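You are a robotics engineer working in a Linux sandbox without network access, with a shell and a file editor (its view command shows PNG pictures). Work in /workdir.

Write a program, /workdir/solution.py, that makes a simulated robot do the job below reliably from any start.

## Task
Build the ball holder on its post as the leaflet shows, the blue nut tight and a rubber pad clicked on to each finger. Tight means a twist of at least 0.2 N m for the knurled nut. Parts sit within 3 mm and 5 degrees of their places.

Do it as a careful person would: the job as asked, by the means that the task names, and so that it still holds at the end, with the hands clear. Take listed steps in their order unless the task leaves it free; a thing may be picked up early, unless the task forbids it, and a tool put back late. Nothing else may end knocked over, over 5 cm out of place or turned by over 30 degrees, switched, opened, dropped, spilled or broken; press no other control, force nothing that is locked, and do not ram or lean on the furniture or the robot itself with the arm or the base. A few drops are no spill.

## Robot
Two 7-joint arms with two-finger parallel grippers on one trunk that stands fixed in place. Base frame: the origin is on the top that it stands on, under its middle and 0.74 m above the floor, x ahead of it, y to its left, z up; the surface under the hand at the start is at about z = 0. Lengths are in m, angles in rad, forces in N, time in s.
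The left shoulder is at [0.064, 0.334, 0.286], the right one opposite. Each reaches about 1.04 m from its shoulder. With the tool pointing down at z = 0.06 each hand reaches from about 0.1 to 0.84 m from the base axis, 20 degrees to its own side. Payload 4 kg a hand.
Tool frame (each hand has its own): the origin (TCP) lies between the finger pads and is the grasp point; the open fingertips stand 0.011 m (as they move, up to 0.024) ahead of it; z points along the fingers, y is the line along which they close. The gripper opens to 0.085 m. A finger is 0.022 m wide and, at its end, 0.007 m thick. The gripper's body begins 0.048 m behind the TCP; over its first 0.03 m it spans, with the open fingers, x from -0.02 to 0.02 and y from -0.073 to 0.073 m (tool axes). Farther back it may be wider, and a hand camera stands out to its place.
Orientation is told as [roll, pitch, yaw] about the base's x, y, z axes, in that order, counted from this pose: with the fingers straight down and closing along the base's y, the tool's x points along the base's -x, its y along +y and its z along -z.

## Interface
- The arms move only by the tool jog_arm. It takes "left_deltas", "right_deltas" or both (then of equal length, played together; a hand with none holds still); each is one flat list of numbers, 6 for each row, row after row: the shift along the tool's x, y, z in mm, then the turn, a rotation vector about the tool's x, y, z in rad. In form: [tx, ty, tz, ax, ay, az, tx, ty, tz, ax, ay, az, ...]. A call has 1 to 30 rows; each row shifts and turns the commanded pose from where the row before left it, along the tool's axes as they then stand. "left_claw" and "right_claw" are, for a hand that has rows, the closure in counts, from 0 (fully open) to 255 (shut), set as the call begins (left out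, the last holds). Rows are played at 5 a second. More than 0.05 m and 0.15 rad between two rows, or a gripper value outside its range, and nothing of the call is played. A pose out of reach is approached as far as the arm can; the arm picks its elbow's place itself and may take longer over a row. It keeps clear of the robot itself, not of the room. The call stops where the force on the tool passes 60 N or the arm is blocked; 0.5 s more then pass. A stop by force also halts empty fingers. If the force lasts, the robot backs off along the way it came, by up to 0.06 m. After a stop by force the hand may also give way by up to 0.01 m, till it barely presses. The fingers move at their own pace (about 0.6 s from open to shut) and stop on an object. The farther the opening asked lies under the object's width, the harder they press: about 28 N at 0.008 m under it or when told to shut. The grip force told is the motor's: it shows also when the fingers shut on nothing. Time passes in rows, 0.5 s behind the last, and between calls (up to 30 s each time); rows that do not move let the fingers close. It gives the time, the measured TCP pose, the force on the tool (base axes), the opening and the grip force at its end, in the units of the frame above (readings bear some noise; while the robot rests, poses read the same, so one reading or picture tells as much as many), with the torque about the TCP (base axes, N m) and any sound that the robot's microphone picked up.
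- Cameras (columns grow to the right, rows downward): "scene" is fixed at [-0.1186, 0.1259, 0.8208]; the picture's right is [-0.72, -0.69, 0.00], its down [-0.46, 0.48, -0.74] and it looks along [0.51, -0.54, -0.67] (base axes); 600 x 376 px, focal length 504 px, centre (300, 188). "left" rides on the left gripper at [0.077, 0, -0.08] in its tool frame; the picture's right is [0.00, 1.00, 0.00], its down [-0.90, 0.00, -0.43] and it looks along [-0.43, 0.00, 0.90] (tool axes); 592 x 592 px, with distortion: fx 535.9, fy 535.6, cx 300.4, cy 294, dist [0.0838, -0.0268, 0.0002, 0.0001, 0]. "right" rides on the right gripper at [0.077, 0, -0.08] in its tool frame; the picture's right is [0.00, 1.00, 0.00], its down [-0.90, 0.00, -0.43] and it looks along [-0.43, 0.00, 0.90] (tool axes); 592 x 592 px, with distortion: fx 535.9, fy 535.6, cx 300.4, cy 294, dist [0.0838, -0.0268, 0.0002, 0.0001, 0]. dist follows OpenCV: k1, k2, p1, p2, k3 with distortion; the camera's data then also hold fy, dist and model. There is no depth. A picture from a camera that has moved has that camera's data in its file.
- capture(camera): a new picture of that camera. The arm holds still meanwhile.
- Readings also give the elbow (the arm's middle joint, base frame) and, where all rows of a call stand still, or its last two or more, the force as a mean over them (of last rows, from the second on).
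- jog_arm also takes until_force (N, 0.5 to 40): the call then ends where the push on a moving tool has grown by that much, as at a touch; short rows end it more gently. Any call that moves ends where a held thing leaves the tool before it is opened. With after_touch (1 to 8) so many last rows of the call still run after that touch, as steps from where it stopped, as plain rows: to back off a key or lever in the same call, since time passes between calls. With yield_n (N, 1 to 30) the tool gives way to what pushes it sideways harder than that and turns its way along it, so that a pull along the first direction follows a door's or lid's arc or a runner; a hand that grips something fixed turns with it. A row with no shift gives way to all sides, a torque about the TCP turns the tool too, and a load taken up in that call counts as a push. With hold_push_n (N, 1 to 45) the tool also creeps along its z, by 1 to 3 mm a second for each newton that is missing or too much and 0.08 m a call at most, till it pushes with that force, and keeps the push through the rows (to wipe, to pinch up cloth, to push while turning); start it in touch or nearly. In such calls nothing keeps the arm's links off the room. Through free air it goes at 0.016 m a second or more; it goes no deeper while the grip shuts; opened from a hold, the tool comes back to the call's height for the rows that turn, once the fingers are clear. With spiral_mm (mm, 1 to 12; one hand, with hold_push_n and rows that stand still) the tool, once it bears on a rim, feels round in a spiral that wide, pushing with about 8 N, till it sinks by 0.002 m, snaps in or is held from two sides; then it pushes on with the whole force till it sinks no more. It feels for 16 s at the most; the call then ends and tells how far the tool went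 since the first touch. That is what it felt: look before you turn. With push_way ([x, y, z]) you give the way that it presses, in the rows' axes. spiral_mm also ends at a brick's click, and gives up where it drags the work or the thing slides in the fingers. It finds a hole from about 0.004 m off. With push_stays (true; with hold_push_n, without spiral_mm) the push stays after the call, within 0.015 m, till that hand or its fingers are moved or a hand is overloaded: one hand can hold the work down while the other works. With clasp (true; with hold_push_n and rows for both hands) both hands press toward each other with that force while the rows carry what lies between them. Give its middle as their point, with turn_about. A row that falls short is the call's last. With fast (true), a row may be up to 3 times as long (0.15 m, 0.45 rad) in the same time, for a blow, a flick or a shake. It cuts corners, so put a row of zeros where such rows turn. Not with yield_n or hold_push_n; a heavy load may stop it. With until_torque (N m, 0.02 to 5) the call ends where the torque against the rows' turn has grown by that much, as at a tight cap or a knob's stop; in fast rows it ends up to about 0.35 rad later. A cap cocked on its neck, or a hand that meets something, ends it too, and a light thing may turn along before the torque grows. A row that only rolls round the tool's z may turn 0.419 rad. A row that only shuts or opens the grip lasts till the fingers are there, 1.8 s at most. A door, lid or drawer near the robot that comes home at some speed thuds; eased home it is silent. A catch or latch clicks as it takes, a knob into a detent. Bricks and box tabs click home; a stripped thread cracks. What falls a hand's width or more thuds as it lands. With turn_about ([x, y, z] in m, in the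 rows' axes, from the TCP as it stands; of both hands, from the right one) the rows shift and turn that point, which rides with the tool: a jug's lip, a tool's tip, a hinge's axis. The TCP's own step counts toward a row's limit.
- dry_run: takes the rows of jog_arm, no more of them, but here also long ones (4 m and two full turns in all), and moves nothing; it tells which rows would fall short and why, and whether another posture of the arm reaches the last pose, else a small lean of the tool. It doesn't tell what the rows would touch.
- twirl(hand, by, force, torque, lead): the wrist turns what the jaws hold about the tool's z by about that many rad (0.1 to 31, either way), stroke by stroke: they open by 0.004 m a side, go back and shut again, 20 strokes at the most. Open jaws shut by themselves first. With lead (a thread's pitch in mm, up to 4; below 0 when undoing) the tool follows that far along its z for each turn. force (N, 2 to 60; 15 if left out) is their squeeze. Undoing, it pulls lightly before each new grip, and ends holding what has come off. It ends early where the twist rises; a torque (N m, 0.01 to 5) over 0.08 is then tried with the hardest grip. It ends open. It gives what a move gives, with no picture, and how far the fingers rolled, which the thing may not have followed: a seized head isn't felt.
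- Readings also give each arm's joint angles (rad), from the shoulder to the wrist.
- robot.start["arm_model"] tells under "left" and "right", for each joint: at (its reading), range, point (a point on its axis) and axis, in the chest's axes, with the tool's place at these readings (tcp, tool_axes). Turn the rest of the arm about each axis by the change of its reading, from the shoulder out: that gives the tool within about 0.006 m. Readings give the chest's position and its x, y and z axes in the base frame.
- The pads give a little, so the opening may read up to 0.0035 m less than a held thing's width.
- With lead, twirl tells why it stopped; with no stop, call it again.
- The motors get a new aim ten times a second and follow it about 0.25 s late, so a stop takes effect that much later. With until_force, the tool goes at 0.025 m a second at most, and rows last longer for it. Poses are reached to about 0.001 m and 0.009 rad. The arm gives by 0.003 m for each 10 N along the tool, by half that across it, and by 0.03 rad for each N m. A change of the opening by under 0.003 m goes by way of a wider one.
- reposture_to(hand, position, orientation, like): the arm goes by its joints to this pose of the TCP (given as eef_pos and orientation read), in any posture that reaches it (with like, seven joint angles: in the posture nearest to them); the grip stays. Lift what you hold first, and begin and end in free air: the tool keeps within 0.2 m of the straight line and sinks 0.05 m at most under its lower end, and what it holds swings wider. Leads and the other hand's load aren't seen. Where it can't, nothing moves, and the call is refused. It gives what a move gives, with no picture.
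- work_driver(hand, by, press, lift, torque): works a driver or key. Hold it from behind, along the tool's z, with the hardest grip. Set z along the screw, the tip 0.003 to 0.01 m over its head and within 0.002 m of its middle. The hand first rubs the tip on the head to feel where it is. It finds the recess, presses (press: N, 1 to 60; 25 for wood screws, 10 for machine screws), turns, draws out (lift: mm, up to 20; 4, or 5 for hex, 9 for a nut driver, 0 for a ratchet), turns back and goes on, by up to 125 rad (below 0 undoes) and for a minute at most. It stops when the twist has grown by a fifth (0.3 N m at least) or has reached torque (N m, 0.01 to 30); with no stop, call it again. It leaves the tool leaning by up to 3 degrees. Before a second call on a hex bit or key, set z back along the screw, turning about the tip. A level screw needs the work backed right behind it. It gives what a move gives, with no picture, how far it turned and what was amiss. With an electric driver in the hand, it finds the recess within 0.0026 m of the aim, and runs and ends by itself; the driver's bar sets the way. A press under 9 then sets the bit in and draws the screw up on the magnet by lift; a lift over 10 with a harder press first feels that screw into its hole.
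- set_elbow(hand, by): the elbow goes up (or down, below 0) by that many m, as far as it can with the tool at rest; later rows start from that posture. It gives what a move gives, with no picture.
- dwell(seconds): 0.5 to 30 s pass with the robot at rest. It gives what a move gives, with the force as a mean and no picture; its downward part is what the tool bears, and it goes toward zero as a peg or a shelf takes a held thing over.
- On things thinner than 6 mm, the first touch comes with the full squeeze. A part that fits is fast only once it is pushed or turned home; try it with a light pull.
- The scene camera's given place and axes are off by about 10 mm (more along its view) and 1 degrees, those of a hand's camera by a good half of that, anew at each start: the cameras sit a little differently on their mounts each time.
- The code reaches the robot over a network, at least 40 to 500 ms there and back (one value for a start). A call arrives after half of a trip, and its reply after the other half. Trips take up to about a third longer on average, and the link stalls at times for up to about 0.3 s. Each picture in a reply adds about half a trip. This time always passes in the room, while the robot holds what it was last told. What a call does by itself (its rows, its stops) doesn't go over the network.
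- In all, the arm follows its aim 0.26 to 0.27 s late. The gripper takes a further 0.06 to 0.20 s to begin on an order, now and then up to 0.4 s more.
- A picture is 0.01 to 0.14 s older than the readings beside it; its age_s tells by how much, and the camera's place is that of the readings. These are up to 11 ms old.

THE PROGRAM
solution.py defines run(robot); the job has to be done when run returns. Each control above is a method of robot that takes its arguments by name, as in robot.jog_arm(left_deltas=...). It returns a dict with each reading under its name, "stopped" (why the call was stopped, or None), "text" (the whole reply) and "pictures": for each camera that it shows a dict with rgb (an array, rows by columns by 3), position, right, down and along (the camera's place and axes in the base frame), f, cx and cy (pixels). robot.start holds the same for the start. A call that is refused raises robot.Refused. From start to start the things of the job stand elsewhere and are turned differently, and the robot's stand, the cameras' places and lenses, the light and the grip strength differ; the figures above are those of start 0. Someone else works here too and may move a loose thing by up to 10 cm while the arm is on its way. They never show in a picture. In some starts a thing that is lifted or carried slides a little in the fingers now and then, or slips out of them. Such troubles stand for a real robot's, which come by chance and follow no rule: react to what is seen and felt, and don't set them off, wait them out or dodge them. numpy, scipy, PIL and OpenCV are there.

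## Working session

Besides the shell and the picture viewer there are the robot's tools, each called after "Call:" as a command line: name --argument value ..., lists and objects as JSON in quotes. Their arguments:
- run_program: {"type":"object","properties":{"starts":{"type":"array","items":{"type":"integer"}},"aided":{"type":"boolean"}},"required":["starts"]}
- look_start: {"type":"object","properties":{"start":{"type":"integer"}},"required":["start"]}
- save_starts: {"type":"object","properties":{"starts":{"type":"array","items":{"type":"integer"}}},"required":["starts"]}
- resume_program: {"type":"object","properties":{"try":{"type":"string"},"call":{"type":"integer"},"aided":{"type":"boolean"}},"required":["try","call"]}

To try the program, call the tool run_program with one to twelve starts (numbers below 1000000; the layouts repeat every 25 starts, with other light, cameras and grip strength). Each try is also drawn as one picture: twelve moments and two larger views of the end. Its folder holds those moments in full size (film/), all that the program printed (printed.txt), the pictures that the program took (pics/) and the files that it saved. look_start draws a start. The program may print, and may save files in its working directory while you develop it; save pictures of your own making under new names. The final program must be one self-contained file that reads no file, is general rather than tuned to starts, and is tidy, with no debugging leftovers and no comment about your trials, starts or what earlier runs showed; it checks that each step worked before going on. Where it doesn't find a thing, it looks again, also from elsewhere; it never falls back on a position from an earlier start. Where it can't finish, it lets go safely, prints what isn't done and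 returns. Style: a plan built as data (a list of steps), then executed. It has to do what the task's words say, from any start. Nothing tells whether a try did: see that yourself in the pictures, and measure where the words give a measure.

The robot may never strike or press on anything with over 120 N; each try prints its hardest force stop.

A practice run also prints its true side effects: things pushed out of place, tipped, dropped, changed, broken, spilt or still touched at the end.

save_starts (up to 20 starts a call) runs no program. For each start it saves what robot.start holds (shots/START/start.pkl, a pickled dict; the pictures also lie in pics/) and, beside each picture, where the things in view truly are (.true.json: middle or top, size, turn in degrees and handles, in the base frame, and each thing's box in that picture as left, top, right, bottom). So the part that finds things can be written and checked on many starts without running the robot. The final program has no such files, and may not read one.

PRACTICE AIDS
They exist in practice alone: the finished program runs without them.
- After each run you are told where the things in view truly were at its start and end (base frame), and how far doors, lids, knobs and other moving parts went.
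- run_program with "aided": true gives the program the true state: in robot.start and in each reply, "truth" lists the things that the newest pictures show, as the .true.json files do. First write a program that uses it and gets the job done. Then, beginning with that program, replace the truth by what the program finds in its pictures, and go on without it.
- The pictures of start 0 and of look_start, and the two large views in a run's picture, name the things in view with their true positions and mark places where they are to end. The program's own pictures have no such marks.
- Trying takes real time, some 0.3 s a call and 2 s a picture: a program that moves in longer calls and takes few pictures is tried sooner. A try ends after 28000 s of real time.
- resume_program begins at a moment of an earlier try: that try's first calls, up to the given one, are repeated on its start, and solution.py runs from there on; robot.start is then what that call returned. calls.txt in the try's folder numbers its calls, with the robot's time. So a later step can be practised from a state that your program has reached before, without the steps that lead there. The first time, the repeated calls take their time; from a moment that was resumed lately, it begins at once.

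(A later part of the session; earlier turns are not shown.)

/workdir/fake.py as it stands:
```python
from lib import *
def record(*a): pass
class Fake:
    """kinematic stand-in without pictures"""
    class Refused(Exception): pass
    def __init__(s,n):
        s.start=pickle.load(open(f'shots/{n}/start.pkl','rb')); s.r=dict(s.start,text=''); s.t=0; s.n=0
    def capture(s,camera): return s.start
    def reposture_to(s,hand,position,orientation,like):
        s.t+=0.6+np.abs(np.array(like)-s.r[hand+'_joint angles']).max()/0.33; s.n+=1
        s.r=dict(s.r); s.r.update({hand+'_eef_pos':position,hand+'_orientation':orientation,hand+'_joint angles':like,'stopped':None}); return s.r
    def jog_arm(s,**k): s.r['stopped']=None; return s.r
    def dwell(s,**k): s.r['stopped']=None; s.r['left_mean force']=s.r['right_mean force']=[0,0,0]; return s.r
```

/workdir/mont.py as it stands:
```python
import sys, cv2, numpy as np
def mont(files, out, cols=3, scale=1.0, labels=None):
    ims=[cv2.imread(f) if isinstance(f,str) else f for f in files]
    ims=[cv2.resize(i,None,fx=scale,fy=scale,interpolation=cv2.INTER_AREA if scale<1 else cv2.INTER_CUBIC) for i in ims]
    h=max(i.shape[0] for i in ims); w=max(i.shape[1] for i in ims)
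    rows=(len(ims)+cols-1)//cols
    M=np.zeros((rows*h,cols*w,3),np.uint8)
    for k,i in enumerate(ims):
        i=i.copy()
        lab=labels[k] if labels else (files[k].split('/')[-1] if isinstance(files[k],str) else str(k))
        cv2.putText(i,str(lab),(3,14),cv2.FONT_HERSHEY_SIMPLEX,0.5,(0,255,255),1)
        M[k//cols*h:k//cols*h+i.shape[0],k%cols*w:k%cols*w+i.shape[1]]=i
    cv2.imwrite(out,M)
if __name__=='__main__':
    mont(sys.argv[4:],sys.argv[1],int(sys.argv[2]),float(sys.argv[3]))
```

```bash
cd /workdir; grep -n "SETBACK\|REFUSED" runs/028_start*/log.txt | cut -c1-190 | grep -v "028_start16" ; tail -32 runs/028_start19/log.txt | cut -c1-200; cat src/d_vision.py
```

```text
runs/028_start14/log.txt:78:[158 291] REFUSED reposture_to right [-1.19  0.75 -0.35  1.88 -1.71  0.01  0.62] from None it found no way there; nothing moved
runs/028_start14/log.txt:79:[160 297] REFUSED reposture_to right [-1.82  0.77 -0.35  2.07 -0.79  0.94  0.53] from (-1.19, 0.75, -0.35, 1.88, -1.83, 0.01, 0.74) it found no way there; nothing
runs/028_start14/log.txt:111:[236 447] SETBACK put the six fingers in the hub Setback('the finger sticks in the hub')
runs/028_start14/log.txt:125:[274 524] SETBACK put the six fingers in the hub Setback("the hand met something: stopped in row 2 (right hand): the force on the tool changed by as much as was 
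runs/028_start14/log.txt:127:[281 536] SETBACK put the six fingers in the hub Setback("the hand met something: stopped in row 2 (right hand): the force on the tool changed by as much as was 
runs/028_start14/log.txt:207:[463 1041] SETBACK click a pad on to each finger Setback('the jaws did not close on the rubber pad')
runs/028_start17/log.txt:45:[72 148] SETBACK clear the space round the post Dropped('the part left the fingers')
runs/028_start17/log.txt:91:[178 378] REFUSED reposture_to left [ 0.5   0.75  0.    1.53 -1.01  1.28 -1.24] from None it found no way there; nothing moved
runs/028_start17/log.txt:92:[178 378] REFUSED reposture_to left [ 0.67  0.74 -0.31  1.8  -1.22  0.38 -0.27] from None it found no way there; nothing moved
runs/028_start17/log.txt:93:[178 378] REFUSED reposture_to left [ 0.75  0.73 -0.47  1.93 -1.33 -0.08  0.22] from None it found no way there; nothing moved
runs/028_start17/log.txt:104:[203 431] SETBACK put the six fingers in the hub Dropped('the part left the fingers')
runs/028_start17/log.txt:150:[309 691] SETBACK put the six fingers in the hub OutOfReach('no holder finger can be brought to its place')
runs/028_start17/log.txt:160:[334 741] SETBACK put the six fingers in the hub OutOfReach('no holder finger can be brought to its place')
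runs/028_start17/log.txt:162:[347 773] SETBACK put the six fingers in the hub Setback('the finger sticks in the hub')
runs/028_start17/log.txt:174:[378 838] SETBACK put the six fingers in the hub OutOfReach('no holder finger can be brought to its place')
runs/028_start17/log.txt:176:[391 869] SETBACK put the six fingers in the hub Setback('the finger sticks in the hub')
runs/028_start17/log.txt:188:[422 930] SETBACK put the six fingers in the hub OutOfReach('no holder finger can be brought to its place')
runs/028_start17/log.txt:190:[435 963] SETBACK put the six fingers in the hub Setback('the finger sticks in the hub')
runs/028_start17/log.txt:217:[495 1074] SETBACK put the disc on the fingers' heels OutOfReach('no clamp disc can be brought to its place')
runs/028_start17/log.txt:218:[497 1087] SETBACK put the disc on the fingers' heels OutOfReach('no clamp disc can be brought to its place')
runs/028_start17/log.txt:219:[499 1097] SETBACK put the disc on the fingers' heels OutOfReach('no clamp disc can be brought to its place')
runs/028_start17/log.txt:220:[501 1106] SETBACK put the disc on the fingers' heels OutOfReach('no clamp disc can be brought to its place')
runs/028_start17/log.txt:221:[503 1116] SETBACK put the disc on the fingers' heels OutOfReach('no clamp disc can be brought to its place')
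runs/028_start17/log.txt:222:[505 1125] SETBACK put the disc on the fingers' heels OutOfReach('no clamp disc can be brought to its place')
runs/028_start17/log.txt:223:[507 1135] SETBACK put the disc on the fingers' heels OutOfReach('no clamp disc can be brought to its place')
runs/028_start17/log.txt:224:[509 1144] SETBACK put the disc on the fingers' heels OutOfReach('no clamp disc can be brought to its place')
runs/028_start18/log.txt:53:[109 214] SETBACK clear the space round the post Setback('the jaws did not close on the rubber pad')
runs/028_start18/log.txt:89:[206 412] REFUSED reposture_to left [-0.23  1.11 -1.05  2.21 -2.01  0.37  0.26] from None it found no way there; nothing moved
runs/028_start18/log.txt:122:[278 570] SETBACK put the six fingers in the hub Setback("the hand met something: stopped in row 2 (right hand): the force on the tool changed by as much as was 
runs/028_start18/log.txt:149:[354 750] REFUSED reposture_to left [ 0.47  0.74 -0.7   1.6   1.47 -0.1   1.79] from (0.59, 0.47, -1.06, 1.77, 0.61, 1.01, 2.41) it found no way there; nothing m
runs/028_start18/log.txt:150:[356 755] REFUSED reposture_to left [ 0.35  1.01 -0.35  1.43  2.33 -1.21  1.17] from (0.48, 0.74, -0.69, 1.61, 1.45, -0.11, 1.81) it found no way there; nothing 
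runs/028_start19/log.txt:113:[264 512] SETBACK put the six fingers in the hub Dropped('the part left the fingers')
runs/028_start20/log.txt:96:[222 413] REFUSED reposture_to left [-0.46  0.45 -0.35  2.35  1.68 -0.62  1.7 ] from (-1.03, 0.66, -1.05, 2.30, 1.11, 0.34, 2.05) it found no way there; nothing m
runs/028_start20/log.txt:123:[293 590] SETBACK put the six fingers in the hub Setback('the finger sticks in the hub')
runs/028_start20/log.txt:171:[423 902] REFUSED reposture_to right [-0.    0.95  0.    2.37 -1.67  1.31 -0.86] from (-0.36, 0.61, -0.69, 2.00, -0.28, 1.35, 1.03) it found no way there; nothin
runs/028_start20/log.txt:189:[453 958] SETBACK put the disc on the fingers' heels Setback('the jaws did not close on the clamp disc')
runs/028_start22/log.txt:41:[70 138] SETBACK clear the space round the post Dropped('the part left the fingers')
runs/028_start22/log.txt:134:[305 615] SETBACK put the six fingers in the hub Setback('the finger sticks in the hub')
runs/028_start22/log.txt:284:[649 1496] SETBACK click a pad on to each finger Dropped('the part left the fingers')
runs/028_start23/log.txt:94:[215 411] SETBACK put the six fingers in the hub Setback("the hand met something: stopped in row 4 (right hand): the force on the tool changed by as much as was a
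runs/028_start23/log.txt:109:[254 503] REFUSED reposture_to left [-0.22  0.81 -0.7   1.93  2.09 -0.5   1.43] from (0.06, 0.68, -0.86, 1.89, 1.26, 0.30, 1.92) it found no way there; nothing m
runs/028_start23/log.txt:118:[271 568] SETBACK put the six fingers in the hub Blocked('the arm met something: stopped (left hand): the force on the tool passed its limit at 66 N (the reading
runs/028_start23/log.txt:152:[366 812] SETBACK put the six fingers in the hub Setback("the hand met something: stopped in row 4 (left hand): the force on the tool changed by as much as was a
runs/028_start24/log.txt:78:[159 295] REFUSED reposture_to right [ 0.2   0.1   0.    1.7  -1.83 -1.38  0.37] from (0.20, 0.10, -0.00, 1.70, -0.48, -0.26, 0.92) it found no way there; nothing
runs/028_start24/log.txt:116:[254 504] SETBACK put the six fingers in the hub Setback('the finger sticks in the hub')
  File "solution.py", line 1371, in take
    notice(cell, hand.look(), 130)
    ~~~~~~^^^^^^^^^^^^^^^^^^^^^^^^
  File "solution.py", line 1156, in notice
    checks, found = sightings(cell, view, kind, known, span)
                    ~~~~~~~~~^^^^^^^^^^^^^^^^^^^^^^^^^^^^^^^
  File "solution.py", line 1141, in sightings
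    found = [loose_match(cell, view, skyline, kind, thing.pose[None], 3) for thing in known]
             ~~~~~~~~~~~^^^^^^^^^^^^^^^^^^^^^^^^^^^^^^^^^^^^^^^^^^^^^^^^
  File "solution.py", line 1123, in loose_match
    return best_match(view, skyline, kind, guesses, FLAT, slop)
  File "solution.py", line 990, in best_match
    found = max((match(view, skyline, kind, guess, spread, frame, slop) for guess in guesses), key=lambda m: m.support)
  File "solution.py", line 990, in <genexpr>
    found = max((match(view, skyline, kind, guess, spread, frame, slop) for guess in guesses), key=lambda m: m.support)
                 ~~~~~^^^^^^^^^^^^^^^^^^^^^^^^^^^^^^^^^^^^^^^^^^^^^^^^^
  File "solution.py", line 609, in match
    step, support, seen = fit_outlines([(view, skyline, kind, lambda s: to_camera @ nudge(s) @ in_frame)],
                          ~~~~~~~~~~~~^^^^^^^^^^^^^^^^^^^^^^^^^^^^^^^^^^^^^^^^^^^^^^^^^^^^^^^^^^^^^^^^^^^^
                                       spread, reaches)
                                       ^^^^^^^^^^^^^^^^
  File "solution.py", line 581, in fit_outlines
    points, normals, pieces = outline(view, kind, poses[0])
                              ~~~~~~~^^^^^^^^^^^^^^^^^^^^^^
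  File "solution.py", line 541, in outline
    points, normals, pieces = (np.concatenate(a) for a in (points, normals, pieces))
    ^^^^^^^^^^^^^^^^^^^^^^^
  File "solution.py", line 541, in <genexpr>
    points, normals, pieces = (np.concatenate(a) for a in (points, normals, pieces))
                               ~~~~~~~~~~~~~~^^^
ValueError: need at least one array to concatenate



# ---------------------------------------------------------------- pictures

TONE_MIX = np.array([[-0.5, 1, -0.5], [-1, 0, 1], [1 / 3, 1 / 3, 1 / 3]], np.float32)
MAT_GREEN = 0.135
FLAT = (5, 5, 0, 0, 0, 0.2)

# Support is the share of the outline in view that lies on an edge; seen is the share in view.
Match = namedtuple("Match", "pose support seen")


def told_pose(picture):
    pose = shift(*(1000 * np.asarray(picture["position"])))
    pose[:3, :3] = Rotation.from_matrix(np.array([picture[k] for k in ("right", "down", "along")]).T).as_matrix()
    return pose


def sample(image, pixels):
    pixels = pixels.astype(np.float32)
    return cv2.remap(image, pixels[..., 0], pixels[..., 1], cv2.INTER_LINEAR, borderMode=cv2.BORDER_CONSTANT)


def paint(image, pixels, value):
    hull = cv2.convexHull(np.round(np.clip(pixels, -2000, 2000) * 8).astype(np.int32))
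    cv2.fillConvexPoly(image, hull, float(value), shift=3)


class View:
    """One picture, the pose of its camera and the bodies that move with that camera."""

    def __init__(self, picture, pose, jaws=(), mat=None):
        self.pose, self.jaws = pose, jaws
        self.rgb = picture["rgb"].astype(np.float32)
        self.focal = np.array([picture["f"], picture.get("fy", picture["f"])])
        self.centre = np.array([picture["cx"], picture["cy"]])
        self.lens = picture.get("dist", np.zeros(5))
        tone = np.log(cv2.GaussianBlur(self.rgb, (0, 0), 0.7) + 4) @ TONE_MIX.T
        lit = tone[::4, ::4][tone[::4, ::4, 2] > 3.5]
        green = np.percentile(lit[:, 0], 90) if mat is None else mat[0]
        on_mat = lit[np.abs(lit[:, 0] - green) < 0.04]
        self.mat = np.median(on_mat, 0) if mat is None or len(on_mat) > 500 else mat
        self.tone = tone - self.mat
        self.rgb[..., 1] *= np.exp(MAT_GREEN - self.mat[0])

    def pixels(self, points):
        """Where points in the camera's frame show; far outside for those that do not."""
        k1, k2, p1, p2, k3 = self.lens
        x, y = np.moveaxis(points[..., :2] / np.maximum(points[..., 2:], 1), -1, 0)
        r2 = np.minimum(x * x + y * y, 1)
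        scale = 1 + r2 * (k1 + r2 * (k2 + r2 * k3) + 2 * (p1 * y + p2 * x) / np.maximum(r2, 1e-9))
        return np.stack([x * scale + p2 * r2, y * scale + p1 * r2], -1) * self.focal + self.centre

    def project(self, points):
        return self.pixels(carry(inv(self.pose), points))

    def holds(self, pixels, border=4):
        return ((pixels > border) & (pixels < np.array(self.rgb.shape[1::-1]) - 1 - border)).all(-1)

    def skyline(self, things=()):
        """For each pixel, the greatest height of the known bodies that show there."""
        bodies = [carry(t.pose, piece.points) for t in things for piece in t.kind.pieces if piece.role == BODY]
        image = np.full(self.rgb.shape[:2], -99, np.float32)
        for points in sorted(bodies, key=lambda p: p[:, 2].max()):
            if carry(inv(self.pose), points)[:, 2].min() > 5:
                paint(image, self.project(points), points[:, 2].max())
        for points in self.jaws:
            paint(image, self.project(points), 999)
        return cv2.dilate(image, np.ones((5, 5), np.uint8))

    def likeness(self, kind):
        """1 where a pixel has the colour of that kind, else -1."""
        low, high = np.array(kind.tones, float).T
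        return cv2.inRange(self.tone, low, high).astype(np.float32) / 127.5 - 1


def outline(view, kind, seen_as):
    """Points of a part's outline, their normals in the picture, and the pieces they lie on."""
    bodies = np.zeros(view.rgb.shape[:2], np.uint8)
    loops = []
    for number in shown_pieces(kind, at(inv(seen_as))):
        piece = kind.pieces[number]
        pixels = view.pixels(carry(seen_as, piece.points))
        order = cv2.convexHull(pixels.astype(np.float32), returnPoints=False).ravel()
        order = np.r_[order, order[0]]
        if piece.role == BODY:
            paint(bodies, pixels, 1)
        if piece.cue:
            sides = np.diff(pixels[order], axis=0)
            loops.append((number, piece.points[order], sides, np.r_[0, np.cumsum(norm(sides) + 1e-9)]))
    spacing = max(2.0, sum(loop[3][-1] for loop in loops) / 330)
    points, normals, pieces = [], [], []
    for number, corners, sides, run in loops:
        stations = np.arange(spacing / 2, run[-1], spacing)
        side = sides[np.searchsorted(run, stations) - 1]
        points.append(np.stack([np.interp(stations, run, c) for c in corners.T], 1))
        normals.append(np.c_[side[:, 1], -side[:, 0]] / norm(side)[:, None])
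        pieces.append(np.full(len(stations), number))
    points, normals, pieces = (np.concatenate(a) for a in (points, normals, pieces))
    beside = view.pixels(carry(seen_as, points)) + 2 * normals
    keep = np.array([piece.role != BODY for piece in kind.pieces])[pieces] | (sample(bodies, beside[None])[0] == 0)
    return points[keep], normals[keep], pieces[keep]


def find_edges(view, pixels, normals, cues, is_hole, reach):
    """How far along each normal the edge lies, and whether there is one."""
    steps = np.arange(-reach - 2.5, reach + 2.6, 0.5)
    lines = pixels[:, None] + steps[:, None] * normals[:, None]
    aside = (normals[:, ::-1] * [1, -1])[:, None]

    colours = sum(sample(view.rgb, lines + k * aside) for k in (-1, 0, 1)) / 3
    strength, contrast = gaussian_filter1d(([np.log(colours + 6), colours] * cues[:, None]).sum(-1), 1.6, order=1) * 2
    strength[:, :5] = strength[:, -5:] = 0
    best = (strength * np.exp(-0.5 * (steps / reach) ** 2)).argmax(1)
    peaks = (strength >= np.roll(strength, 1, 1)) & (strength > np.roll(strength, -1, 1))
    peaks &= strength > 0.35 * strength.max(1, keepdims=True)
    best = np.clip(np.where(is_hole, len(steps) - 1 - peaks[:, ::-1].argmax(1), best), 4, len(steps) - 5)
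    rows = np.arange(len(pixels))
    found = strength[rows, best] > 0.025
    for _ in range(3):
        best = best + contrast[rows[:, None], best[:, None] + [-1, 0, 1]].argmax(1) - 1
    before, peak, after = contrast[rows[:, None], best[:, None] + [-1, 0, 1]].T
    found &= (peak >= before) & (peak >= after)
    return steps[best] + 0.25 * (before - after) / np.minimum(before - 2 * peak + after, -1e-6), found


def fit_outlines(sights, spread, reaches):
    """The numbers, expected within spread of 0, that lay each sight's outline on its edges.

    A sight is a view, its skyline, a kind, and a function from the numbers to
    the part's pose in the camera's frame.
    """
    probes = np.diag(np.asarray(spread, float))[np.flatnonzero(spread)]
    numbers, support, seen = np.zeros(len(probes)), 0.0, 0.0
    for reach in reaches:
        misses, slopes, total, in_view = [], [], 0, 0
        for view, skyline, kind, place in sights:
            poses = np.array([place((numbers + 0.01 * d) @ probes) for d in np.eye(len(probes) + 1)[:, 1:]])
            points, normals, pieces = outline(view, kind, poses[0])
            pixels = view.pixels(carry(poses, points))
            heights = carry(view.pose @ poses[0], points)[:, 2]
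            shown = view.holds(pixels[0], 6) & (sample(skyline, pixels[:1])[0] < heights + 1.5)
            total, in_view = total + len(points), in_view + shown.sum()
            if shown.any():
                pixels, normals, owners = pixels[:, shown], normals[shown], [kind.pieces[n] for n in pieces[shown]]
                offsets, found = find_edges(view, pixels[0], normals, np.array([p.cue for p in owners]),
                                            np.array([p.role == HOLE for p in owners]), reach)
                misses.append(offsets[found])
                slopes.append(((pixels[1:] - pixels[0]) * normals).sum(2).T[found] / 0.01)
        if sum(map(len, misses)) < 8:
            return numbers @ probes, 0.0, in_view / max(total, 1)
        misses, slopes, step = np.concatenate(misses), np.concatenate(slopes), np.zeros(len(probes))
        for softness in np.linspace(1, 0.25, 7) * reach:
            weighted = slopes.T / (1 + ((misses - slopes @ step) / softness) ** 2) * min(1, 6 / reach ** 2)
            step = np.linalg.solve(weighted @ slopes + np.eye(len(probes)), weighted @ misses - numbers)
        numbers = numbers + step
        support, seen = (np.abs(misses - slopes @ step) < 1.2).sum() / in_view, in_view / total
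    return numbers @ probes, support, seen


def match(view, skyline, kind, pose, spread, frame=None, slop=3.0):
    """Fit a part from a pose that is within slop of the true one; spread is given in frame."""
    frame = shift(*Thing(kind, pose).middle) if frame is None else frame
    to_camera, in_frame = inv(view.pose) @ frame, inv(frame) @ pose
    reach = max(4.0, slop * view.focal[0] / apart(view.pose, frame))
    reaches = np.round(np.r_[reach, np.geomspace(reach, 2.5, 4), 2.5] * 2) / 2
    step, support, seen = fit_outlines([(view, skyline, kind, lambda s: to_camera @ nudge(s) @ in_frame)],
                                       spread, reaches)
    return Match(frame @ nudge(step) @ in_frame, support, seen)


@lru_cache(None)
def templates(name, cell):
    """For each rest pose of a kind, its shape from above: positive inside, negative around."""
    kind = KINDS[name]
    size = int(norm(carry(kind.rests, points_of(kind))[..., :2]).max() / cell) + 6
    shapes = []
    for rest in kind.rests:
        inside = np.zeros((2 * size + 1, 2 * size + 1), np.float32)
        for piece in (kind.pieces[number] for number in shown_pieces(kind, rest[2, :3])):
            paint(inside, carry(rest, piece.points)[:, :2] / cell + size, 0.001 if piece.role == HOLE else 1)
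        gap = cv2.distanceTransform((inside == 0).astype(np.uint8), cv2.DIST_L2, 3)
        around = ((gap > 1.5) & (gap < 4.5)).astype(np.float32)
        shapes.append((inside / inside.sum() - around / around.sum()) / 2)
    return shapes


def spot(view, skyline, kind, centre, span, least=0.45):
    """Places near centre that look like that kind: for each, the likeliest poses, best first."""
    cell = np.ptp(points_of(kind)[:, 0]).clip(45, 100) / 25
    axis = np.arange(-span, span, cell)
    x, y = np.meshgrid(centre[0] + axis, centre[1] + axis)
    pixels = view.project(np.dstack([x, y, np.full(x.shape, kind.height)]))
    chart = sample(view.likeness(kind) * (skyline < kind.height + 1), pixels)
    if (chart > 0).sum() < 20:
        return []
    scores = np.array([cv2.filter2D(chart, -1, shape, borderType=cv2.BORDER_CONSTANT)
                       for shape in templates(kind.name, cell)])
    best, x, y, scores = scores.max(0).ravel(), x.ravel(), y.ravel(), scores.reshape(len(scores), -1)
    radius, places = np.ptp(points_of(kind)[:, 0]) * 0.45, []
    while best.max() > least and len(places) < 10:
        near = np.flatnonzero((np.hypot(x - x[best.argmax()], y - y[best.argmax()]) < radius) & (best > 0))
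        peaks = near[scores[:, near].argmax(1)]
        ranked = np.argsort(-scores[np.arange(len(scores)), peaks])[:6]
        places.append([shift(x[peaks[n]], y[peaks[n]], 0) @ kind.rests[n] for n in ranked])
        best[near] = 0
    return places


KINDS = {kind.name: kind for kind in (POST, HUB, STAND, FINGER, DISC, NUT, PAD)}
```

```bash
cd /workdir && cat src/c_parts.py; sed -n 104,128p runs/028_start19/log.txt | cut -c1-200; grep -B3 -A3 "Traceback" runs/028_start20/log.txt | cut -c1-200; grep "File" runs/028_start20/log.txt | tail -14
```

```text
# ---------------------------------------------------------------- the parts

# A piece is a convex body, the rim of a face or the rim of a hole. Its cue is the
# mix of red, green and blue that rises outward across its edge.
BODY, FACE, HOLE = range(3)
Piece = namedtuple("Piece", "points cue role", defaults=(BODY,))
# A solid is a box or an upright drum in its own frame, to be kept clear of.
Solid = namedtuple("Solid", "pose half radius")
# Tones are the ranges of green, blue and brightness, counted from the mat's.
Kind = namedtuple("Kind", "name pieces solids tones height rests")

DARK, BRIGHT, GREY = (0.33, 0.33, 0.33), (-0.7, 0.3, -0.6), (-1.5, 3, -1.5)
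ORANGE, BLUE = (-1, 0, 1), (0, 1, -1)


def slab(x0, x1, y0, y1, z0, z1, frame=np.eye(4)):
    middle = shift((x0 + x1) / 2, (y0 + y1) / 2, (z0 + z1) / 2)
    return Solid(frame @ middle, np.array([x1 - x0, y1 - y0, z1 - z0]) / 2, 0)


def drum(radius, z0, z1, frame=np.eye(4)):
    return Solid(frame @ shift(0, 0, (z0 + z1) / 2), np.array([0, 0, (z1 - z0) / 2]), radius)


def hole(points):
    return Piece(points, DARK, HOLE)


def tumbles(points, *tilts):
    """The rest poses of a round part: upright, on its head, and at these tilts toward twelve sides."""
    yaw, tilt = np.c_[[0, 0], [0, PI], grid(angles(12), tilts)]
    poses = rz(yaw) @ ry(tilt) @ shift(0, 0, -points[:, 2].max() / 2)
    return raised(poses, -carry(poses, points)[..., 2].min(-1))


COLLAR_TOP, HEX_TOP, STUD_TOP = 34.0, 58.0, 90.0
POST = Kind(
    "post",
    [Piece(np.vstack([block(-49.5, 49.5, -49.5, 49.5, 0, 8), block(-50, 50, -50, 50, 0.5, 7.5)]), GREY),
     Piece(lathe((16, 8), (16, COLLAR_TOP)), None), Piece(lathe((8, COLLAR_TOP), (8, HEX_TOP)), None),
     Piece(lathe((4.2, HEX_TOP), (4.2, STUD_TOP)), None)],
    [slab(-50, 50, -50, 50, 0, 12), drum(16, 0, COLLAR_TOP), drum(7.5, 0, HEX_TOP), drum(4, 0, STUD_TOP)],
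    [(-0.5, -0.07), (0.02, 0.6), (-1.8, 0.3)], 8, rz(np.arange(-2, 3) * 0.15))

HUB_HEIGHT = 26.0
SOCKETS = rz(angles(6)) @ shift(20.5, 0, HUB_HEIGHT)
HUB = Kind(
    "hub",
    [Piece(lathe((28, 0), (29, 1), (29, 25), (28, HUB_HEIGHT)), GREY), hole(ring(7.75, HUB_HEIGHT, 6, PI / 6))]
    + [hole(carry(socket, rect(-4.88, 4.88, -5.38, 5.38, 0))) for socket in SOCKETS],
    [drum(29, 0, HUB_HEIGHT)],
    [(-0.4, -0.06), (-0.3, 0.25), (-0.7, 0.35)], 20, rz(angles(24)[:4]))

STAND_HEIGHT = 22.0
STAND_HOLES = shift(-20, np.array([-46, 0, 46]), STAND_HEIGHT)
STAND = Kind(
    "finger stand",
    [Piece(block(-35, 35, -68, 68, 0, STAND_HEIGHT), GREY)]
    + [hole(carry(place, rect(-5.2, 5.2, -5.8, 5.8, 0))) for place in STAND_HOLES],
    [slab(-35, 35, -68, 68, 0, STAND_HEIGHT)],
    [(-0.4, -0.06), (-0.45, 0.15), (0.1, 2)], 18, rz(angles(36)))

# A holder finger's origin is where its tenon meets its heel, with x toward its knob.
TENON_LENGTH, HEEL_HEIGHT = 19.1, 6.85
PEG, PEG_LENGTH = shift(60, 0, 45.1), 9.05
SPINDLE = shift(12, 0, 4.6) @ ry(56.6 * DEG)
SPINDLE_PROFILE = list(zip((3.3, 4.8, 5.45, 6.5, 7.95, 9.15, 9.95, 10.37, 10.2, 9.68, 8.55, 7.55, 7),
                           (0, 6, 12, 18, 23, 28, 32, 36, 40, 44, 48, 52, 56)))
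BELLY, TENON = SPINDLE @ shift(0, 0, 37), shift(0, 0, -9)
BELLY_RADIUS, BELLY_WIDTH = 10.6, 20.6
# Until the disc clamps it, a finger leans outward in its socket.
SAG = shift(0.2, 0, 0.4) @ ry(1.8 * DEG)
FINGER = Kind(
    "holder finger",
    [Piece(points, DARK) for points in (
        np.vstack([block(-4.68, 4.68, -5.2, 5.2, 1.9 - TENON_LENGTH, HEEL_HEIGHT),
                   rect(-3.05, 3.05, -3.5, 3.5, -TENON_LENGTH)]),
        block(0, 14.7, -4.8, 4.8, 0, HEEL_HEIGHT),
        carry(PEG, lathe((4.95, -17.75), (8.36, -12.7), (8.36, -0.5), (7.85, 0))),
        carry(PEG, lathe((3.9, 0), (3.9, PEG_LENGTH - 1.5), (2.8, PEG_LENGTH))),
        carry(SPINDLE, lathe(*SPINDLE_PROFILE[:3])), carry(SPINDLE, lathe(*SPINDLE_PROFILE[2:4])),
        carry(SPINDLE, lathe(*SPINDLE_PROFILE[3:])))],
    [slab(-4.6, 4.6, -5.1, 5.1, -TENON_LENGTH, HEEL_HEIGHT), slab(0, 14.7, -4.8, 4.8, 0, HEEL_HEIGHT),
     drum(5.5, 4, 16, SPINDLE), drum(10, 20, 52, SPINDLE), drum(8.3, -16, 0, PEG), drum(3.9, 0, PEG_LENGTH, PEG)],
    [(-0.5, -0.04), (-0.4, 0.2), (-4, -0.6)], 10,
    (rz(angles(24))[:, None] @ shift(0, 0, 10) @ ry(PI / 2) @ rz(angles(6) + PI / 2) @ shift(0, 0, -26)
     @ inv(SPINDLE)).reshape(-1, 4, 4))

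DISC_HEIGHT, DISC_SEAT = 8.0, 67.7
DISC = Kind(
    "clamp disc",
    [Piece(lathe((23, 0), (23, DISC_HEIGHT)), None), Piece(ring(23, DISC_HEIGHT), BRIGHT, FACE),
     hole(ring(5.2, DISC_HEIGHT))],
    [drum(23, 0, DISC_HEIGHT)],
    [(-0.4, -0.05), (-0.35, 0.2), (-0.4, 1)], 7, rz(np.zeros(1)))

NUT_HEIGHT, NUT_SEAT = 15.0, DISC_SEAT + DISC_HEIGHT
NUT_HEAD, NUT_BOSS = lathe((13.6, 6), (13.6, NUT_HEIGHT)), lathe((7, 0), (7, 6))
NUT = Kind(
    "knurled nut",
    [Piece(NUT_HEAD, BLUE), Piece(NUT_BOSS, BLUE), hole(ring(4.35, NUT_HEIGHT)), hole(ring(4.35, 0))],
    [drum(13.5, 0, NUT_HEIGHT)],
    [(-0.9, -0.1), (0.35, 3), (-1.6, 1)], 12, tumbles(np.vstack([NUT_HEAD, NUT_BOSS]), PI / 2, 42.3 * DEG))

PAD_HEIGHT = 17.4
PAD_CAP = lathe((9.7, 0), (10.4, 1), (10.4, 11), (10, 13), (8.95, 15), (6.3, 16.5), (3, PAD_HEIGHT))
PAD = Kind(
    "rubber pad",
    [Piece(PAD_CAP, ORANGE), hole(ring(4.9, 0))],
    [drum(10.5, 0, PAD_HEIGHT)],
    [(-0.35, 0.3), (-4, -0.6), (-1.6, 1)], 10, tumbles(PAD_CAP, PI / 2))

# The leaflet leans back from its foot, which lies along its y axis.
LEAFLET_FACE = ry(36 * DEG)
LEAFLET = Kind(
    "leaflet", [Piece(carry(LEAFLET_FACE, block(0, 3, -210, 210, 0, 328)), GREY)],
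    [slab(0, 60, -212, 212, 0, 330, LEAFLET_FACE), slab(60, 200, -212, 212, 0, 80)], STAND.tones, 0, None)

# The workplace around the post: back wall, side wall, bins and the next station.
SURROUNDINGS = [slab(450, 600, -900, 1400, 0, 1200), slab(-500, 600, -800, -585, 0, 1200),
                slab(207, 450, 250, 700, 0, 130), slab(-300, 450, 450, 1000, 0, 90), slab(270, 450, 600, 1100, 0, 280)]
ANY_LEAFLET = slab(215, 450, -290, 290, 0, 270)
BENCH_TOP = slab(-2000, 2000, -2000, 2000, -100, 0)
CAMERA_POLE = [drum(55, 0, 66), slab(-60, 76, -31, 31, 80, 111), drum(27, 0, 1000)]
ARM_COLUMN = [drum(50, 0, 200), drum(68, 200, 350)]


class Thing:
    """A part, where it was last seen, and whether it has been built in."""

    def __init__(self, kind, pose, is_fitted=False):
        self.kind, self.pose, self.is_fitted = kind, pose, is_fitted
        self.seen_from, self.times_moved = np.inf, 0

    @property
    def middle(self):
        return at(self.pose @ (BELLY if self.kind is FINGER else shift(0, 0, self.kind.height / 2)))

    @property
    def solids(self):
        return placed(self.kind.solids, self.pose)


def shown_pieces(kind, toward_eye):
    """The numbers of the pieces that show from a side: the bodies, and the rims on the end that faces it."""
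    return [number for number, piece in enumerate(kind.pieces)
            if piece.role == BODY or toward_eye[2] * (1 if piece.points[0, 2] else -1) > 0.2 * norm(toward_eye)]


def points_of(kind):
    return np.vstack([piece.points for piece in kind.pieces])


def grounded(kind, pose):
    """The pose lifted or lowered till the part touches the bench."""
    return raised(pose, -carry(pose, points_of(kind))[:, 2].min())


def balls_of(kind):
    """Small balls spread over a part, to test it against solids."""
    points = np.vstack([piece.points[::1 if len(piece.points) < 20 else 5] for piece in kind.pieces])
    return np.c_[points, np.zeros(len(points))]


def placed(solids, pose):
    return [solid._replace(pose=pose @ solid.pose) for solid in solids]


HORIZON = 40.0


def clearance(balls, solids):
    """For each set of balls, its distance from the solids, up to HORIZON."""
    flat = balls.reshape(-1, 4)
    centres, radii = flat[:, :3], flat[:, 3]
    under = centres[:, 2] - radii
    least = np.full(len(flat), HORIZON)
    low, high = (centres - radii[:, None]).min(0) - HORIZON, (centres + radii[:, None]).max(0) + HORIZON
    for pose, half, radius in solids:
        extent = np.abs(pose[:3, :3]) @ (half + [radius, radius, 0])
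        if (at(pose) + extent < low).any() or (at(pose) - extent > high).any():
            continue
        near = np.flatnonzero(under < pose[2, 3] + extent[2] + HORIZON)
        x, y, z = (np.abs((centres[near] - at(pose)) @ pose[:3, :3]) - half).T
        side = np.hypot(np.maximum(x, 0), np.maximum(y, 0)) + np.minimum(np.maximum(x, y), 0) - radius
        gap = np.hypot(np.maximum(side, 0), np.maximum(z, 0)) + np.minimum(np.maximum(side, z), 0)
        least[near] = np.minimum(least[near], gap - radii[near])
    return least.reshape(balls.shape[:-1]).min(-1)


def ball_clearance(balls, others):
    gaps = cdist(balls.reshape(-1, 4)[:, :3], others[:, :3]) - others[:, 3]
    return (gaps.min(1).reshape(balls.shape[:-1]) - balls[..., 3]).min(-1)
[242 468] carry 1 2.96 [-1.37  1.16 -0.33  1.46 -0.24  1.8   0.58]
[244 469] hold holder finger (0.80, 0.81, 0.80) 0.71 [-0.  0. -0.  0. -0. -0.] E[-0.2  0.  -0.2  2.3  0.2]
[244 469] skew -0.10 hub E[  0.2  -0.2   0.  179.4   0. ]
[247 476] touch -5.04
[248 481] seat 0.30 False
[250 482] hold holder finger (0.75, 0.72, 0.71) 0.38 [ 0. -0.  0. -0. -0.  0.] E[-0.3  0.1 -0.2  0.6 -0.9]
[253 487] confirm holder finger 0.75 0.73 [ 0.14 -0.08  0.19  0.32 -0.52 -0.77] E[-0.3  0.2 -0.6 -1.3 -0.7]
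[253 487] == snapshot holder finger
[260 504] grasp holder finger 10.50 [ 0.  -0.2 -0.2]
[264 512] SETBACK put the six fingers in the hub Dropped('the part left the fingers')
[269 520] new holder finger [ 264.57 -397.15   10.6 ] 0.79 1.00 0
[272 528] take holder finger right [ 265.06 -397.47   10.6 ] 167.43 [ 0.83  9.24 -0.73 -0.09 -0.01 -0.27] 3.53 24 E[ 0.4  0.4  0.1 -0.   0.2]
[276 537] grasp holder finger 20.40 [ 0.9  0.2 -0.1]
[279 540] hold holder finger (0.79, 0.78, 0.78) 0.80 [0. 0. 0. 0. 0. 0.] E[ 0.9 -0.4  0.8 -0.1  0.2]
[282 548] carry 68 1.91 [-0.49  0.58  0.34  2.15  0.37  0.59  0.45]
[284 549] hold holder finger (0.79, 0.75, 0.76) 0.81 [-0.  0.  0.  0.  0.  0.] E[ 0.6  0.4  0.1 -0.5  1.1]
[286 555] relay holder finger [ 214.27 -630.33   11.24] -2.13
[293 568] take holder finger right [ 214.2  -629.92   10.6 ] 184.20 [ 0.08 -0.54  0.22 -0.01  0.01  0.01] 7.41 18 E[ 0.5  0.2  0.6 -0.8 -0.3]
[297 577] grasp holder finger 20.80 [-0.8  0.4  0.8]
[300 580] hold holder finger (0.77, 0.80, 0.89) 0.82 [ 0.17 -0.03 -0.63  1.38 -0.67 -0.32] E[ 0.5 -0.4  0.7 -0.4  0.5]
[302 590] carry 3 3.10 [-1.3   1.06  0.02  1.77 -0.88  1.61 -1.2 ]
[304 591] hold holder finger (0.86, 0.87, 0.87) 0.75 [ 0. -0.  0.  0.  0.  0.] E[-0.5 -1.  -0.3  0.5 -0.9]
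[304 591] skew 0.19 hub E[  0.2  -0.2   0.  178.4   0. ]
[307 599] touch -2.06
[308 616] spiral [ 2.56  2.41 -2.8   0.52  0.31 -2.6 ] False and): it sank and bears again, or is held from two sides; the com
[458 971] take clamp disc right [ 157.55 -209.53    3.5 ] 146.99 [75.74 34.5   0.    0.    0.    0.1 ] 7.71 15 E[0.6 0.5 0.  0.  0. ]
[461 982] take clamp disc right [ 157.25 -209.57    3.5 ] 189.95 [-0.3  -0.04  0.    0.    0.   -0.05] 6.85 39 E[0.3 0.4 0.  0.  0. ]
[465 995] grasp clamp disc 45.00 [0.7 0.2 0. ]
[468 997] Traceback (most recent call last):
  File "solution.py", line 1969, in run
    try: _run(Proxy(robot))
         ~~~~^^^^^^^^^^^^^^
  File "solution.py", line 1881, in carry_out
  File "solution.py", line 1818, in build_in
  File "solution.py", line 1725, in mount_disc
  File "solution.py", line 1603, in fetch
  File "solution.py", line 1561, in relay
  File "solution.py", line 1364, in take
  File "solution.py", line 1396, in grasp
  File "solution.py", line 1430, in measure_hold
  File "solution.py", line 990, in best_match
  File "solution.py", line 990, in <genexpr>
  File "solution.py", line 609, in match
  File "solution.py", line 581, in fit_outlines
  File "solution.py", line 541, in outline
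  File "solution.py", line 541, in <genexpr>
```

```bash
cd /workdir && sed -n 140,226p runs/028_start17/log.txt | cut -c1-170; ls runs/028_start17/*.pkl
```

```text
[285 644] == snapshot holder finger
[292 661] grasp holder finger 10.50 [0.  0.8 0.3]
[297 668] hold unseen 0.49
[299 674] carry 0 3.35 [ 0.35  0.81 -1.06  1.7   0.77  1.11 -0.07]
[301 675] hold unseen 0.52
[301 675] skew -1.00 hub E[  0.2  -0.4   0.  -59.7  -1. ]
[303 681] touch -5.03
[304 685] seat 0.27 False
[306 686] hold unseen 0.59
[309 691] confirm holder finger 0.67 1.00 [-0.08  0.32  0.2   0.28 -0.57  1.11] E[ 0.1 -0.6 -0.6 -0.6 -0.7]
[309 691] SETBACK put the six fingers in the hub OutOfReach('no holder finger can be brought to its place')
[317 708] grasp holder finger 11.00 [-0.3 -0.3 -0.4]
[322 715] hold unseen 0.10
[324 724] carry 0 4.64 [ 0.29  0.8  -1.04  1.71  0.76  1.1   2.09]
[326 725] hold unseen 0.03
[326 725] skew 1.00 hub E[  0.2  -0.4   0.  -60.7   0. ]
[328 731] touch -6.13
[329 735] seat 0.38 False
[331 736] hold unseen 0.01
[334 741] confirm holder finger 0.76 0.72 [-0.21  0.4   1.01 -0.36 -0.81 -0.4 ] E[-0.5  0.4  0.4 -0.1 -0.9]
[334 741] SETBACK put the six fingers in the hub OutOfReach('no holder finger can be brought to its place')
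[342 760] grasp holder finger 10.40 [0.4 1.5 0.2]
[347 773] SETBACK put the six fingers in the hub Setback('the finger sticks in the hub')
[355 787] seat holder finger 0.88 1.00 [ 0.17 -0.07  0.98]
[355 787] seat holder finger 0.17 1.00 [-0.47 -0.18  0.25]
[360 798] grasp holder finger 10.40 [0.1 0.2 1. ]
[365 806] hold unseen 0.46
[367 820] carry 0 6.49 [ 1.16  0.47  0.37  1.89 -0.22  0.83 -2.24]
[369 820] hold unseen 0.46
[369 820] skew -1.00 hub E[  0.2  -0.4   0.  -60.7   0. ]
[372 828] touch -4.92
[373 832] seat 0.28 False
[375 833] hold unseen 0.61
[378 838] confirm holder finger 0.64 1.00 [-0.36 -0.32  0.71 -0.12 -0.54 -0.44] E[-0.1 -0.  -0.1 -0.2 -0.7]
[378 838] SETBACK put the six fingers in the hub OutOfReach('no holder finger can be brought to its place')
[386 855] grasp holder finger 10.60 [0.7 0.7 0.1]
[391 869] SETBACK put the six fingers in the hub Setback('the finger sticks in the hub')
[399 883] seat holder finger 0.88 1.00 [-0.14 -0.02  2.33]
[399 883] seat holder finger 0.19 1.00 [-0.33  0.1   4.24]
[405 898] grasp holder finger 10.50 [-0.5 -0.2  1. ]
[410 905] hold unseen 0.44
[412 913] carry 0 4.25 [ 0.35  0.76 -1.07  1.8   0.78  1.06  0.9 ]
[414 914] hold unseen 0.45
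[414 914] skew -1.00 hub E[  0.2  -0.4   0.  -59.7   0. ]
[416 920] touch -5.07
[417 925] seat 0.04 False
[419 926] hold unseen 0.59
[422 930] confirm holder finger 0.69 1.00 [-0.39 -0.54  0.44  0.43 -0.5  -0.81] E[ 0.1 -0.4 -0.4 -0.5 -0.6]
[422 930] SETBACK put the six fingers in the hub OutOfReach('no holder finger can be brought to its place')
[430 950] grasp holder finger 10.50 [0.3 0.6 0.1]
[435 963] SETBACK put the six fingers in the hub Setback('the finger sticks in the hub')
[443 976] seat holder finger 0.86 1.00 [ 0.76 -0.12  1.73]
[443 976] seat holder finger 0.28 1.00 [0.32 0.08 4.48]
[446 982] take holder finger right [381.63  59.97  10.77] 181.94 [ 1.29  4.22 -2.21 -0.07 -0.01 -0.07] 2.30 44 E[-0.5  0.   0.3  0.1  0. ]
[450 992] grasp holder finger 8.00 [-0.4  1.4  3.5]
[453 994] hold holder finger (0.74, 0.90) 0.47 [ 1.33  0.56 -1.04  0.05  0.37 -0.98] E[-1.3  0.4  1.7 -0.9  0.4]
[454 997] carry 2 -1.01 [ 0.43  0.93 -0.7   1.49  0.86  0.76  2.25]
[456 998] hold holder finger (0.91, 0.90) 0.47 [-0.  0. -0.  0.  0.  0.] E[-1.6 -0.6  1.2 -0.4  0.4]
[458 1003] relay holder finger [464.7   89.02  11.43] 0.83
[467 1022] take holder finger left [465.87  90.26  10.6 ] 231.95 [ 0.47 -0.01  0.56 -0.    0.   -0.  ] 9.97 33 E[-0.3  1.   0.3  0.5  0.2]
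[470 1028] grasp holder finger 20.50 [ 0.4 -0.4  0.8]
[473 1031] hold holder finger (0.99, 1.00, 1.00) 0.73 [-0. -0.  0.  0.  0.  0.] E[0.8 0.9 0.2 0.6 1. ]
[475 1040] carry 0 4.12 [-0.42  1.04 -0.37  2.32  1.67 -1.   -0.86]
[477 1041] hold holder finger (0.92, 0.96, 0.98) 0.57 [ 0.22 -0.05 -1.47 -0.13  0.1   0.2 ] E[ 0.9  1.2  1.1  1.1 -0.7]
[477 1041] skew 0.06 hub E[  0.2  -0.4   0.  -59.7   0. ]
[479 1047] touch -1.41
[480 1061] spiral [ 3.17 -1.44 -0.67 -0.64  1.59  2.88] False nd): it sank and bears again, or is held from two sides; the comm
[482 1062] hold holder finger (0.27, 0.87, 0.92) 0.28 [ 0.08 -0.49  1.11  1.71 -0.62 -2.46] E[ 1.5  0.3 -0.6  4.1 -0.4]
[485 1067] confirm holder finger 0.73 0.92 [-0.03  0.33  0.71 -0.03 -0.35  0.21] E[ 0.7 -0.3 -0.2  0.5 -0.6]
[485 1067] == snapshot holder finger
[490 1074] confirm holder finger 0.91 1.00 [ 0.24  0.8   1.04  0.02 -1.95  0.1 ] E[ 0.3 -0.1  1.   0.4 -1.8]
[491 1074] confirm holder finger 0.92 1.00 [-0.25 -0.34  0.81 -0.04 -1.95 -0.18] E[ 0.   0.3  0.8  0.1 -1.8]
[492 1074] confirm holder finger 0.90 1.00 [ 0.2  -0.64  1.48  0.01 -2.1   0.3 ] E[ 0.4  0.4  1.5  0.6 -1.7]
[493 1074] confirm holder finger 0.86 1.00 [ 0.15  0.44  0.81 -0.23 -0.26  0.04] E[ 0.3 -0.6  2.1  0.3 -1. ]
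[494 1074] confirm holder finger 0.89 1.00 [-0.28 -0.17  2.26 -0.    1.1   0.19] E[ 0.  -0.   0.5  0.5  0.9]
[495 1074] confirm holder finger 0.91 1.00 [-0.59  0.27 -0.74  0.21 -0.38 -0.22] E[-0.1  0.1  0.7  0.4 -1.6]
[495 1074] == snapshot put the six fingers in the hub
[495 1074] SETBACK put the disc on the fingers' heels OutOfReach('no clamp disc can be brought to its place')
[497 1087] SETBACK put the disc on the fingers' heels OutOfReach('no clamp disc can be brought to its place')
[499 1097] SETBACK put the disc on the fingers' heels OutOfReach('no clamp disc can be brought to its place')
[501 1106] SETBACK put the disc on the fingers' heels OutOfReach('no clamp disc can be brought to its place')
[503 1116] SETBACK put the disc on the fingers' heels OutOfReach('no clamp disc can be brought to its place')
[505 1125] SETBACK put the disc on the fingers' heels OutOfReach('no clamp disc can be brought to its place')
[507 1135] SETBACK put the disc on the fingers' heels OutOfReach('no clamp disc can be brought to its place')
[509 1144] SETBACK put the disc on the fingers' heels OutOfReach('no clamp disc can be brought to its place')
[515 1168] == snapshot let go
runs/028_start17/state_117.pkl
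runs/028_start17/state_121.pkl
runs/028_start17/state_143.pkl
runs/028_start17/state_166.pkl
runs/028_start17/state_193.pkl
runs/028_start17/state_2.pkl
runs/028_start17/state_243.pkl
runs/028_start17/state_285.pkl
runs/028_start17/state_40.pkl
runs/028_start17/state_485.pkl
runs/028_start17/state_495.pkl
runs/028_start17/state_515.pkl
runs/028_start17/state_61.pkl
runs/028_start17/state_95.pkl
runs/028_start17/views.pkl
```

```bash
cd /workdir && cat lib.py | head -60; cat t11.py | head -40
```

```text
import glob,pickle,json,time,sys,os
def log(*a): pass
def err(*a): pass
def snapshot(*a): pass
DEV={}
for _f in sorted(glob.glob('/workdir/src/[a-z]_*.py')): exec(compile(open(_f).read(),_f,'exec'))
from mont import mont
np.set_printoptions(precision=2,suppress=True,linewidth=170)
def bgr(v,g=0.7): return (255*(v.rgb[...,::-1]/255.)**g).astype(np.uint8)
def over(v,items,s=1,crop=None,im=None):
    im=bgr(v) if im is None else im; Q=[]
    for kind,pose in items:
        sa=inv(v.pose)@pose; p,n,_=outline(v,kind,sa); Q.append(v.pixels(carry(sa,p)))
    Q=np.vstack(Q) if Q else np.zeros((0,2)); o=np.zeros(2,int)
    if crop is not None and len(Q):
        o=np.clip(Q.min(0)-crop,0,560).astype(int); e=np.clip(Q.max(0)+crop,30,600).astype(int); im=im[o[1]:e[1],o[0]:e[0]]
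        if s>20: s=s/max(im.shape[:2])
    im=cv2.resize(im,None,fx=s,fy=s,interpolation=cv2.INTER_CUBIC)
    for q in Q:
        x,y=np.round((q-o+0.5)*s-0.5).astype(int)
        if 0<=x<im.shape[1] and 0<=y<im.shape[0]: im[y:y+1+(s>2),x:x+1+(s>2)]=(0,0,255)
    return im
def toolpose(r,h):
    T=shift(*(1000*np.array(r[h+'_eef_pos']))); T[:3,:3]=Rotation.from_euler('xyz',r[h+'_orientation']).as_matrix(); return T@DOWN
def load_views(run):
    out=[]
    with open(f'/workdir/runs/{run}/views.pkl','rb') as f:
        while True:
            try: out.append(pickle.load(f))
            except EOFError: break
    for side in('left','right'):
        fs=sorted((f for f in glob.glob(f'/workdir/runs/{run}/pics/*_{side}.png') if not os.path.basename(f).startswith('000_')),key=lambda f:int(os.path.basename(f).split('_')[0]))
        ds=[d for d in out if d['side']==side]
        for d,f in zip(ds,fs[-len(ds):] if len(fs)>len(ds) else fs): d['file']=f
    return out
def mkview(d,mount=None,mat='own'):
    p=dict(d['pic']); p['rgb']=cv2.imread(d['file'])[...,::-1].copy()
    return View(p,d['tool']@(d['mount'] if mount is None else mount),carry(d['tool'],jaw_blocks(d['opening'])),d['mat'] if isinstance(mat,str) else mat)
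def resid(v,kind,pose,sk=None,reach=2.5):
    sa=inv(v.pose)@pose; p,n,k=outline(v,kind,sa); q=v.pixels(carry(sa,p))
    sk=v.skyline() if sk is None else sk
    sh=v.holds(q,6)&(sample(sk,q[None])[0]<carry(pose,p)[:,2]+1.5); p,n,k,q=p[sh],n[sh],k[sh],q[sh]
    if not len(p): return p,q,n,k,np.zeros(0),np.zeros(0,bool)
    o,f=find_edges(v,q,n,np.array([kind.pieces[i].cue for i in k]),np.array([kind.pieces[i].role==HOLE for i in k]),reach)
    return p,q,n,k,o,f
def show(v,kind,pose,size=500,pad=12,sk=None,g=0.6):
    p,q,n,k,o,f=resid(v,kind,pose,sk)
    Q=v.project(carry(pose,points_of(kind))); a=np.clip(Q.min(0)-pad,0,560).astype(int); e=np.clip(Q.max(0)+pad,30,592).astype(int)
    im=bgr(v,g)[a[1]:e[1],a[0]:e[0]]; s=size/max(im.shape[:2]); im=cv2.resize(im,None,fx=s,fy=s,interpolation=cv2.INTER_CUBIC)
    P=lambda x: tuple(int(round(c)) for c in (x-a+0.5)*s-0.5)
    for qi,ni,oi,fi in zip(q,n,o,f):
        if fi: cv2.line(im,P(qi),P(qi+ni*oi*4),(0,255,0) if abs(oi)<1.2 else (0,0,255),1)
        else: cv2.circle(im,P(qi),1,(255,0,255),-1)
    return im
def ov(d,s=1,g=0.55,extra=()):
    v=mkview(d); items=list(extra)
    items+=[(KINDS[n],p) for n,p,f in d['things'] if n in KINDS and n!='post' and v.holds(v.project(Thing(KINDS[n],p).middle[None]),-60).all()]
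    return over(v,items,s,im=bgr(v,g))
def truths(d,name=''):
    t=d['truth']; t=t['things'] if isinstance(t,dict) else t
from lib import *
from fake import Fake
import lib
lib.record=lambda *a:None
def world(n):
    cell=Cell(Fake(n)); cell.things=[Thing(KINDS.get(k,LEAFLET),p,f) for k,p,f in pickle.load(open(f'world{n}.pkl','rb'))]
    for hand in cell.hands[::-1]:
        side = cell.post.pose[1, 3] - 430 * hand.arm.sign
        side = min(side, -330) if hand.side == "right" else max(side, 330)
        x, y, yaw = grid([200, 280, 360], side + hand.arm.sign * np.array([-40, 0, 60, 250]), angles(8))
        hand.rest = cheapest([hand.ways_to(shift(x, y, 400) @ rz(yaw) @ DOWN, np.abs(y - side) / 40)]).posture
        hand.travel(hand.rest)
    cell.workers=[h for h in cell.hands if (slack(h.arm.solve(raised(cell.post.pose, 150) @ rz(angles(4)) @ DOWN)) > 0.15).any()]
    return cell
if __name__=='__main__':
  for n in (0,5,7,8,20,21):
    cell=world(n); hub=cell.loose(HUB)[0]; hub.pose=cell.post.pose@shift(0,0,34)@rz(PI/6); hub.is_fitted=True
    fs=cell.loose(FINGER); f=fs[0]
    for k,x in enumerate(fs[1:]): x.pose=hub.pose@SOCKETS[k]; x.is_fitted=True
    print('world',n,at(cell.post.pose))
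    for side in (1,-1):
        T,roll,flip=grid(np.array([25,35,45,55])*DEG,np.array([0,12,22])*DEG,[0,PI])
        # roll toward the spindle's upper side
        tools=BELLY@rz(side*(PI/2+roll))@ry(-PI/2-T)@shift(-4,0,5.5-tip_reach(20))@rz(PI-flip)
        el=np.arcsin(-tools[:,2,2])/DEG
        g=Grips(tools,None,20.6,5,None)
        def best(pose,rise):
            out=''
            for h in cell.workers:
                TT=pose@tools
                ws=list(h.ways([raised(TT,rise),TT,backed(TT,40)],np.zeros(len(TT)),gripper_balls(g),[f]))
                out+='%s%2d '%(h.side[0],len({w.number for w in ws}))
            return out
        row=[]
        for k in range(6):
            for j,x in enumerate(fs[1:]): x.pose=hub.pose@SOCKETS[(k+1+j)%6]
            row.append(best(hub.pose@SOCKETS[k],50))
        print(' side',side,'sockets',' | '.join(row))
        print('         stands ',' | '.join(best(s.pose@STAND_HOLES[1]@rz(a),55) for s in cell.loose(STAND) for a in (0,PI)))
  print(el.round())
```

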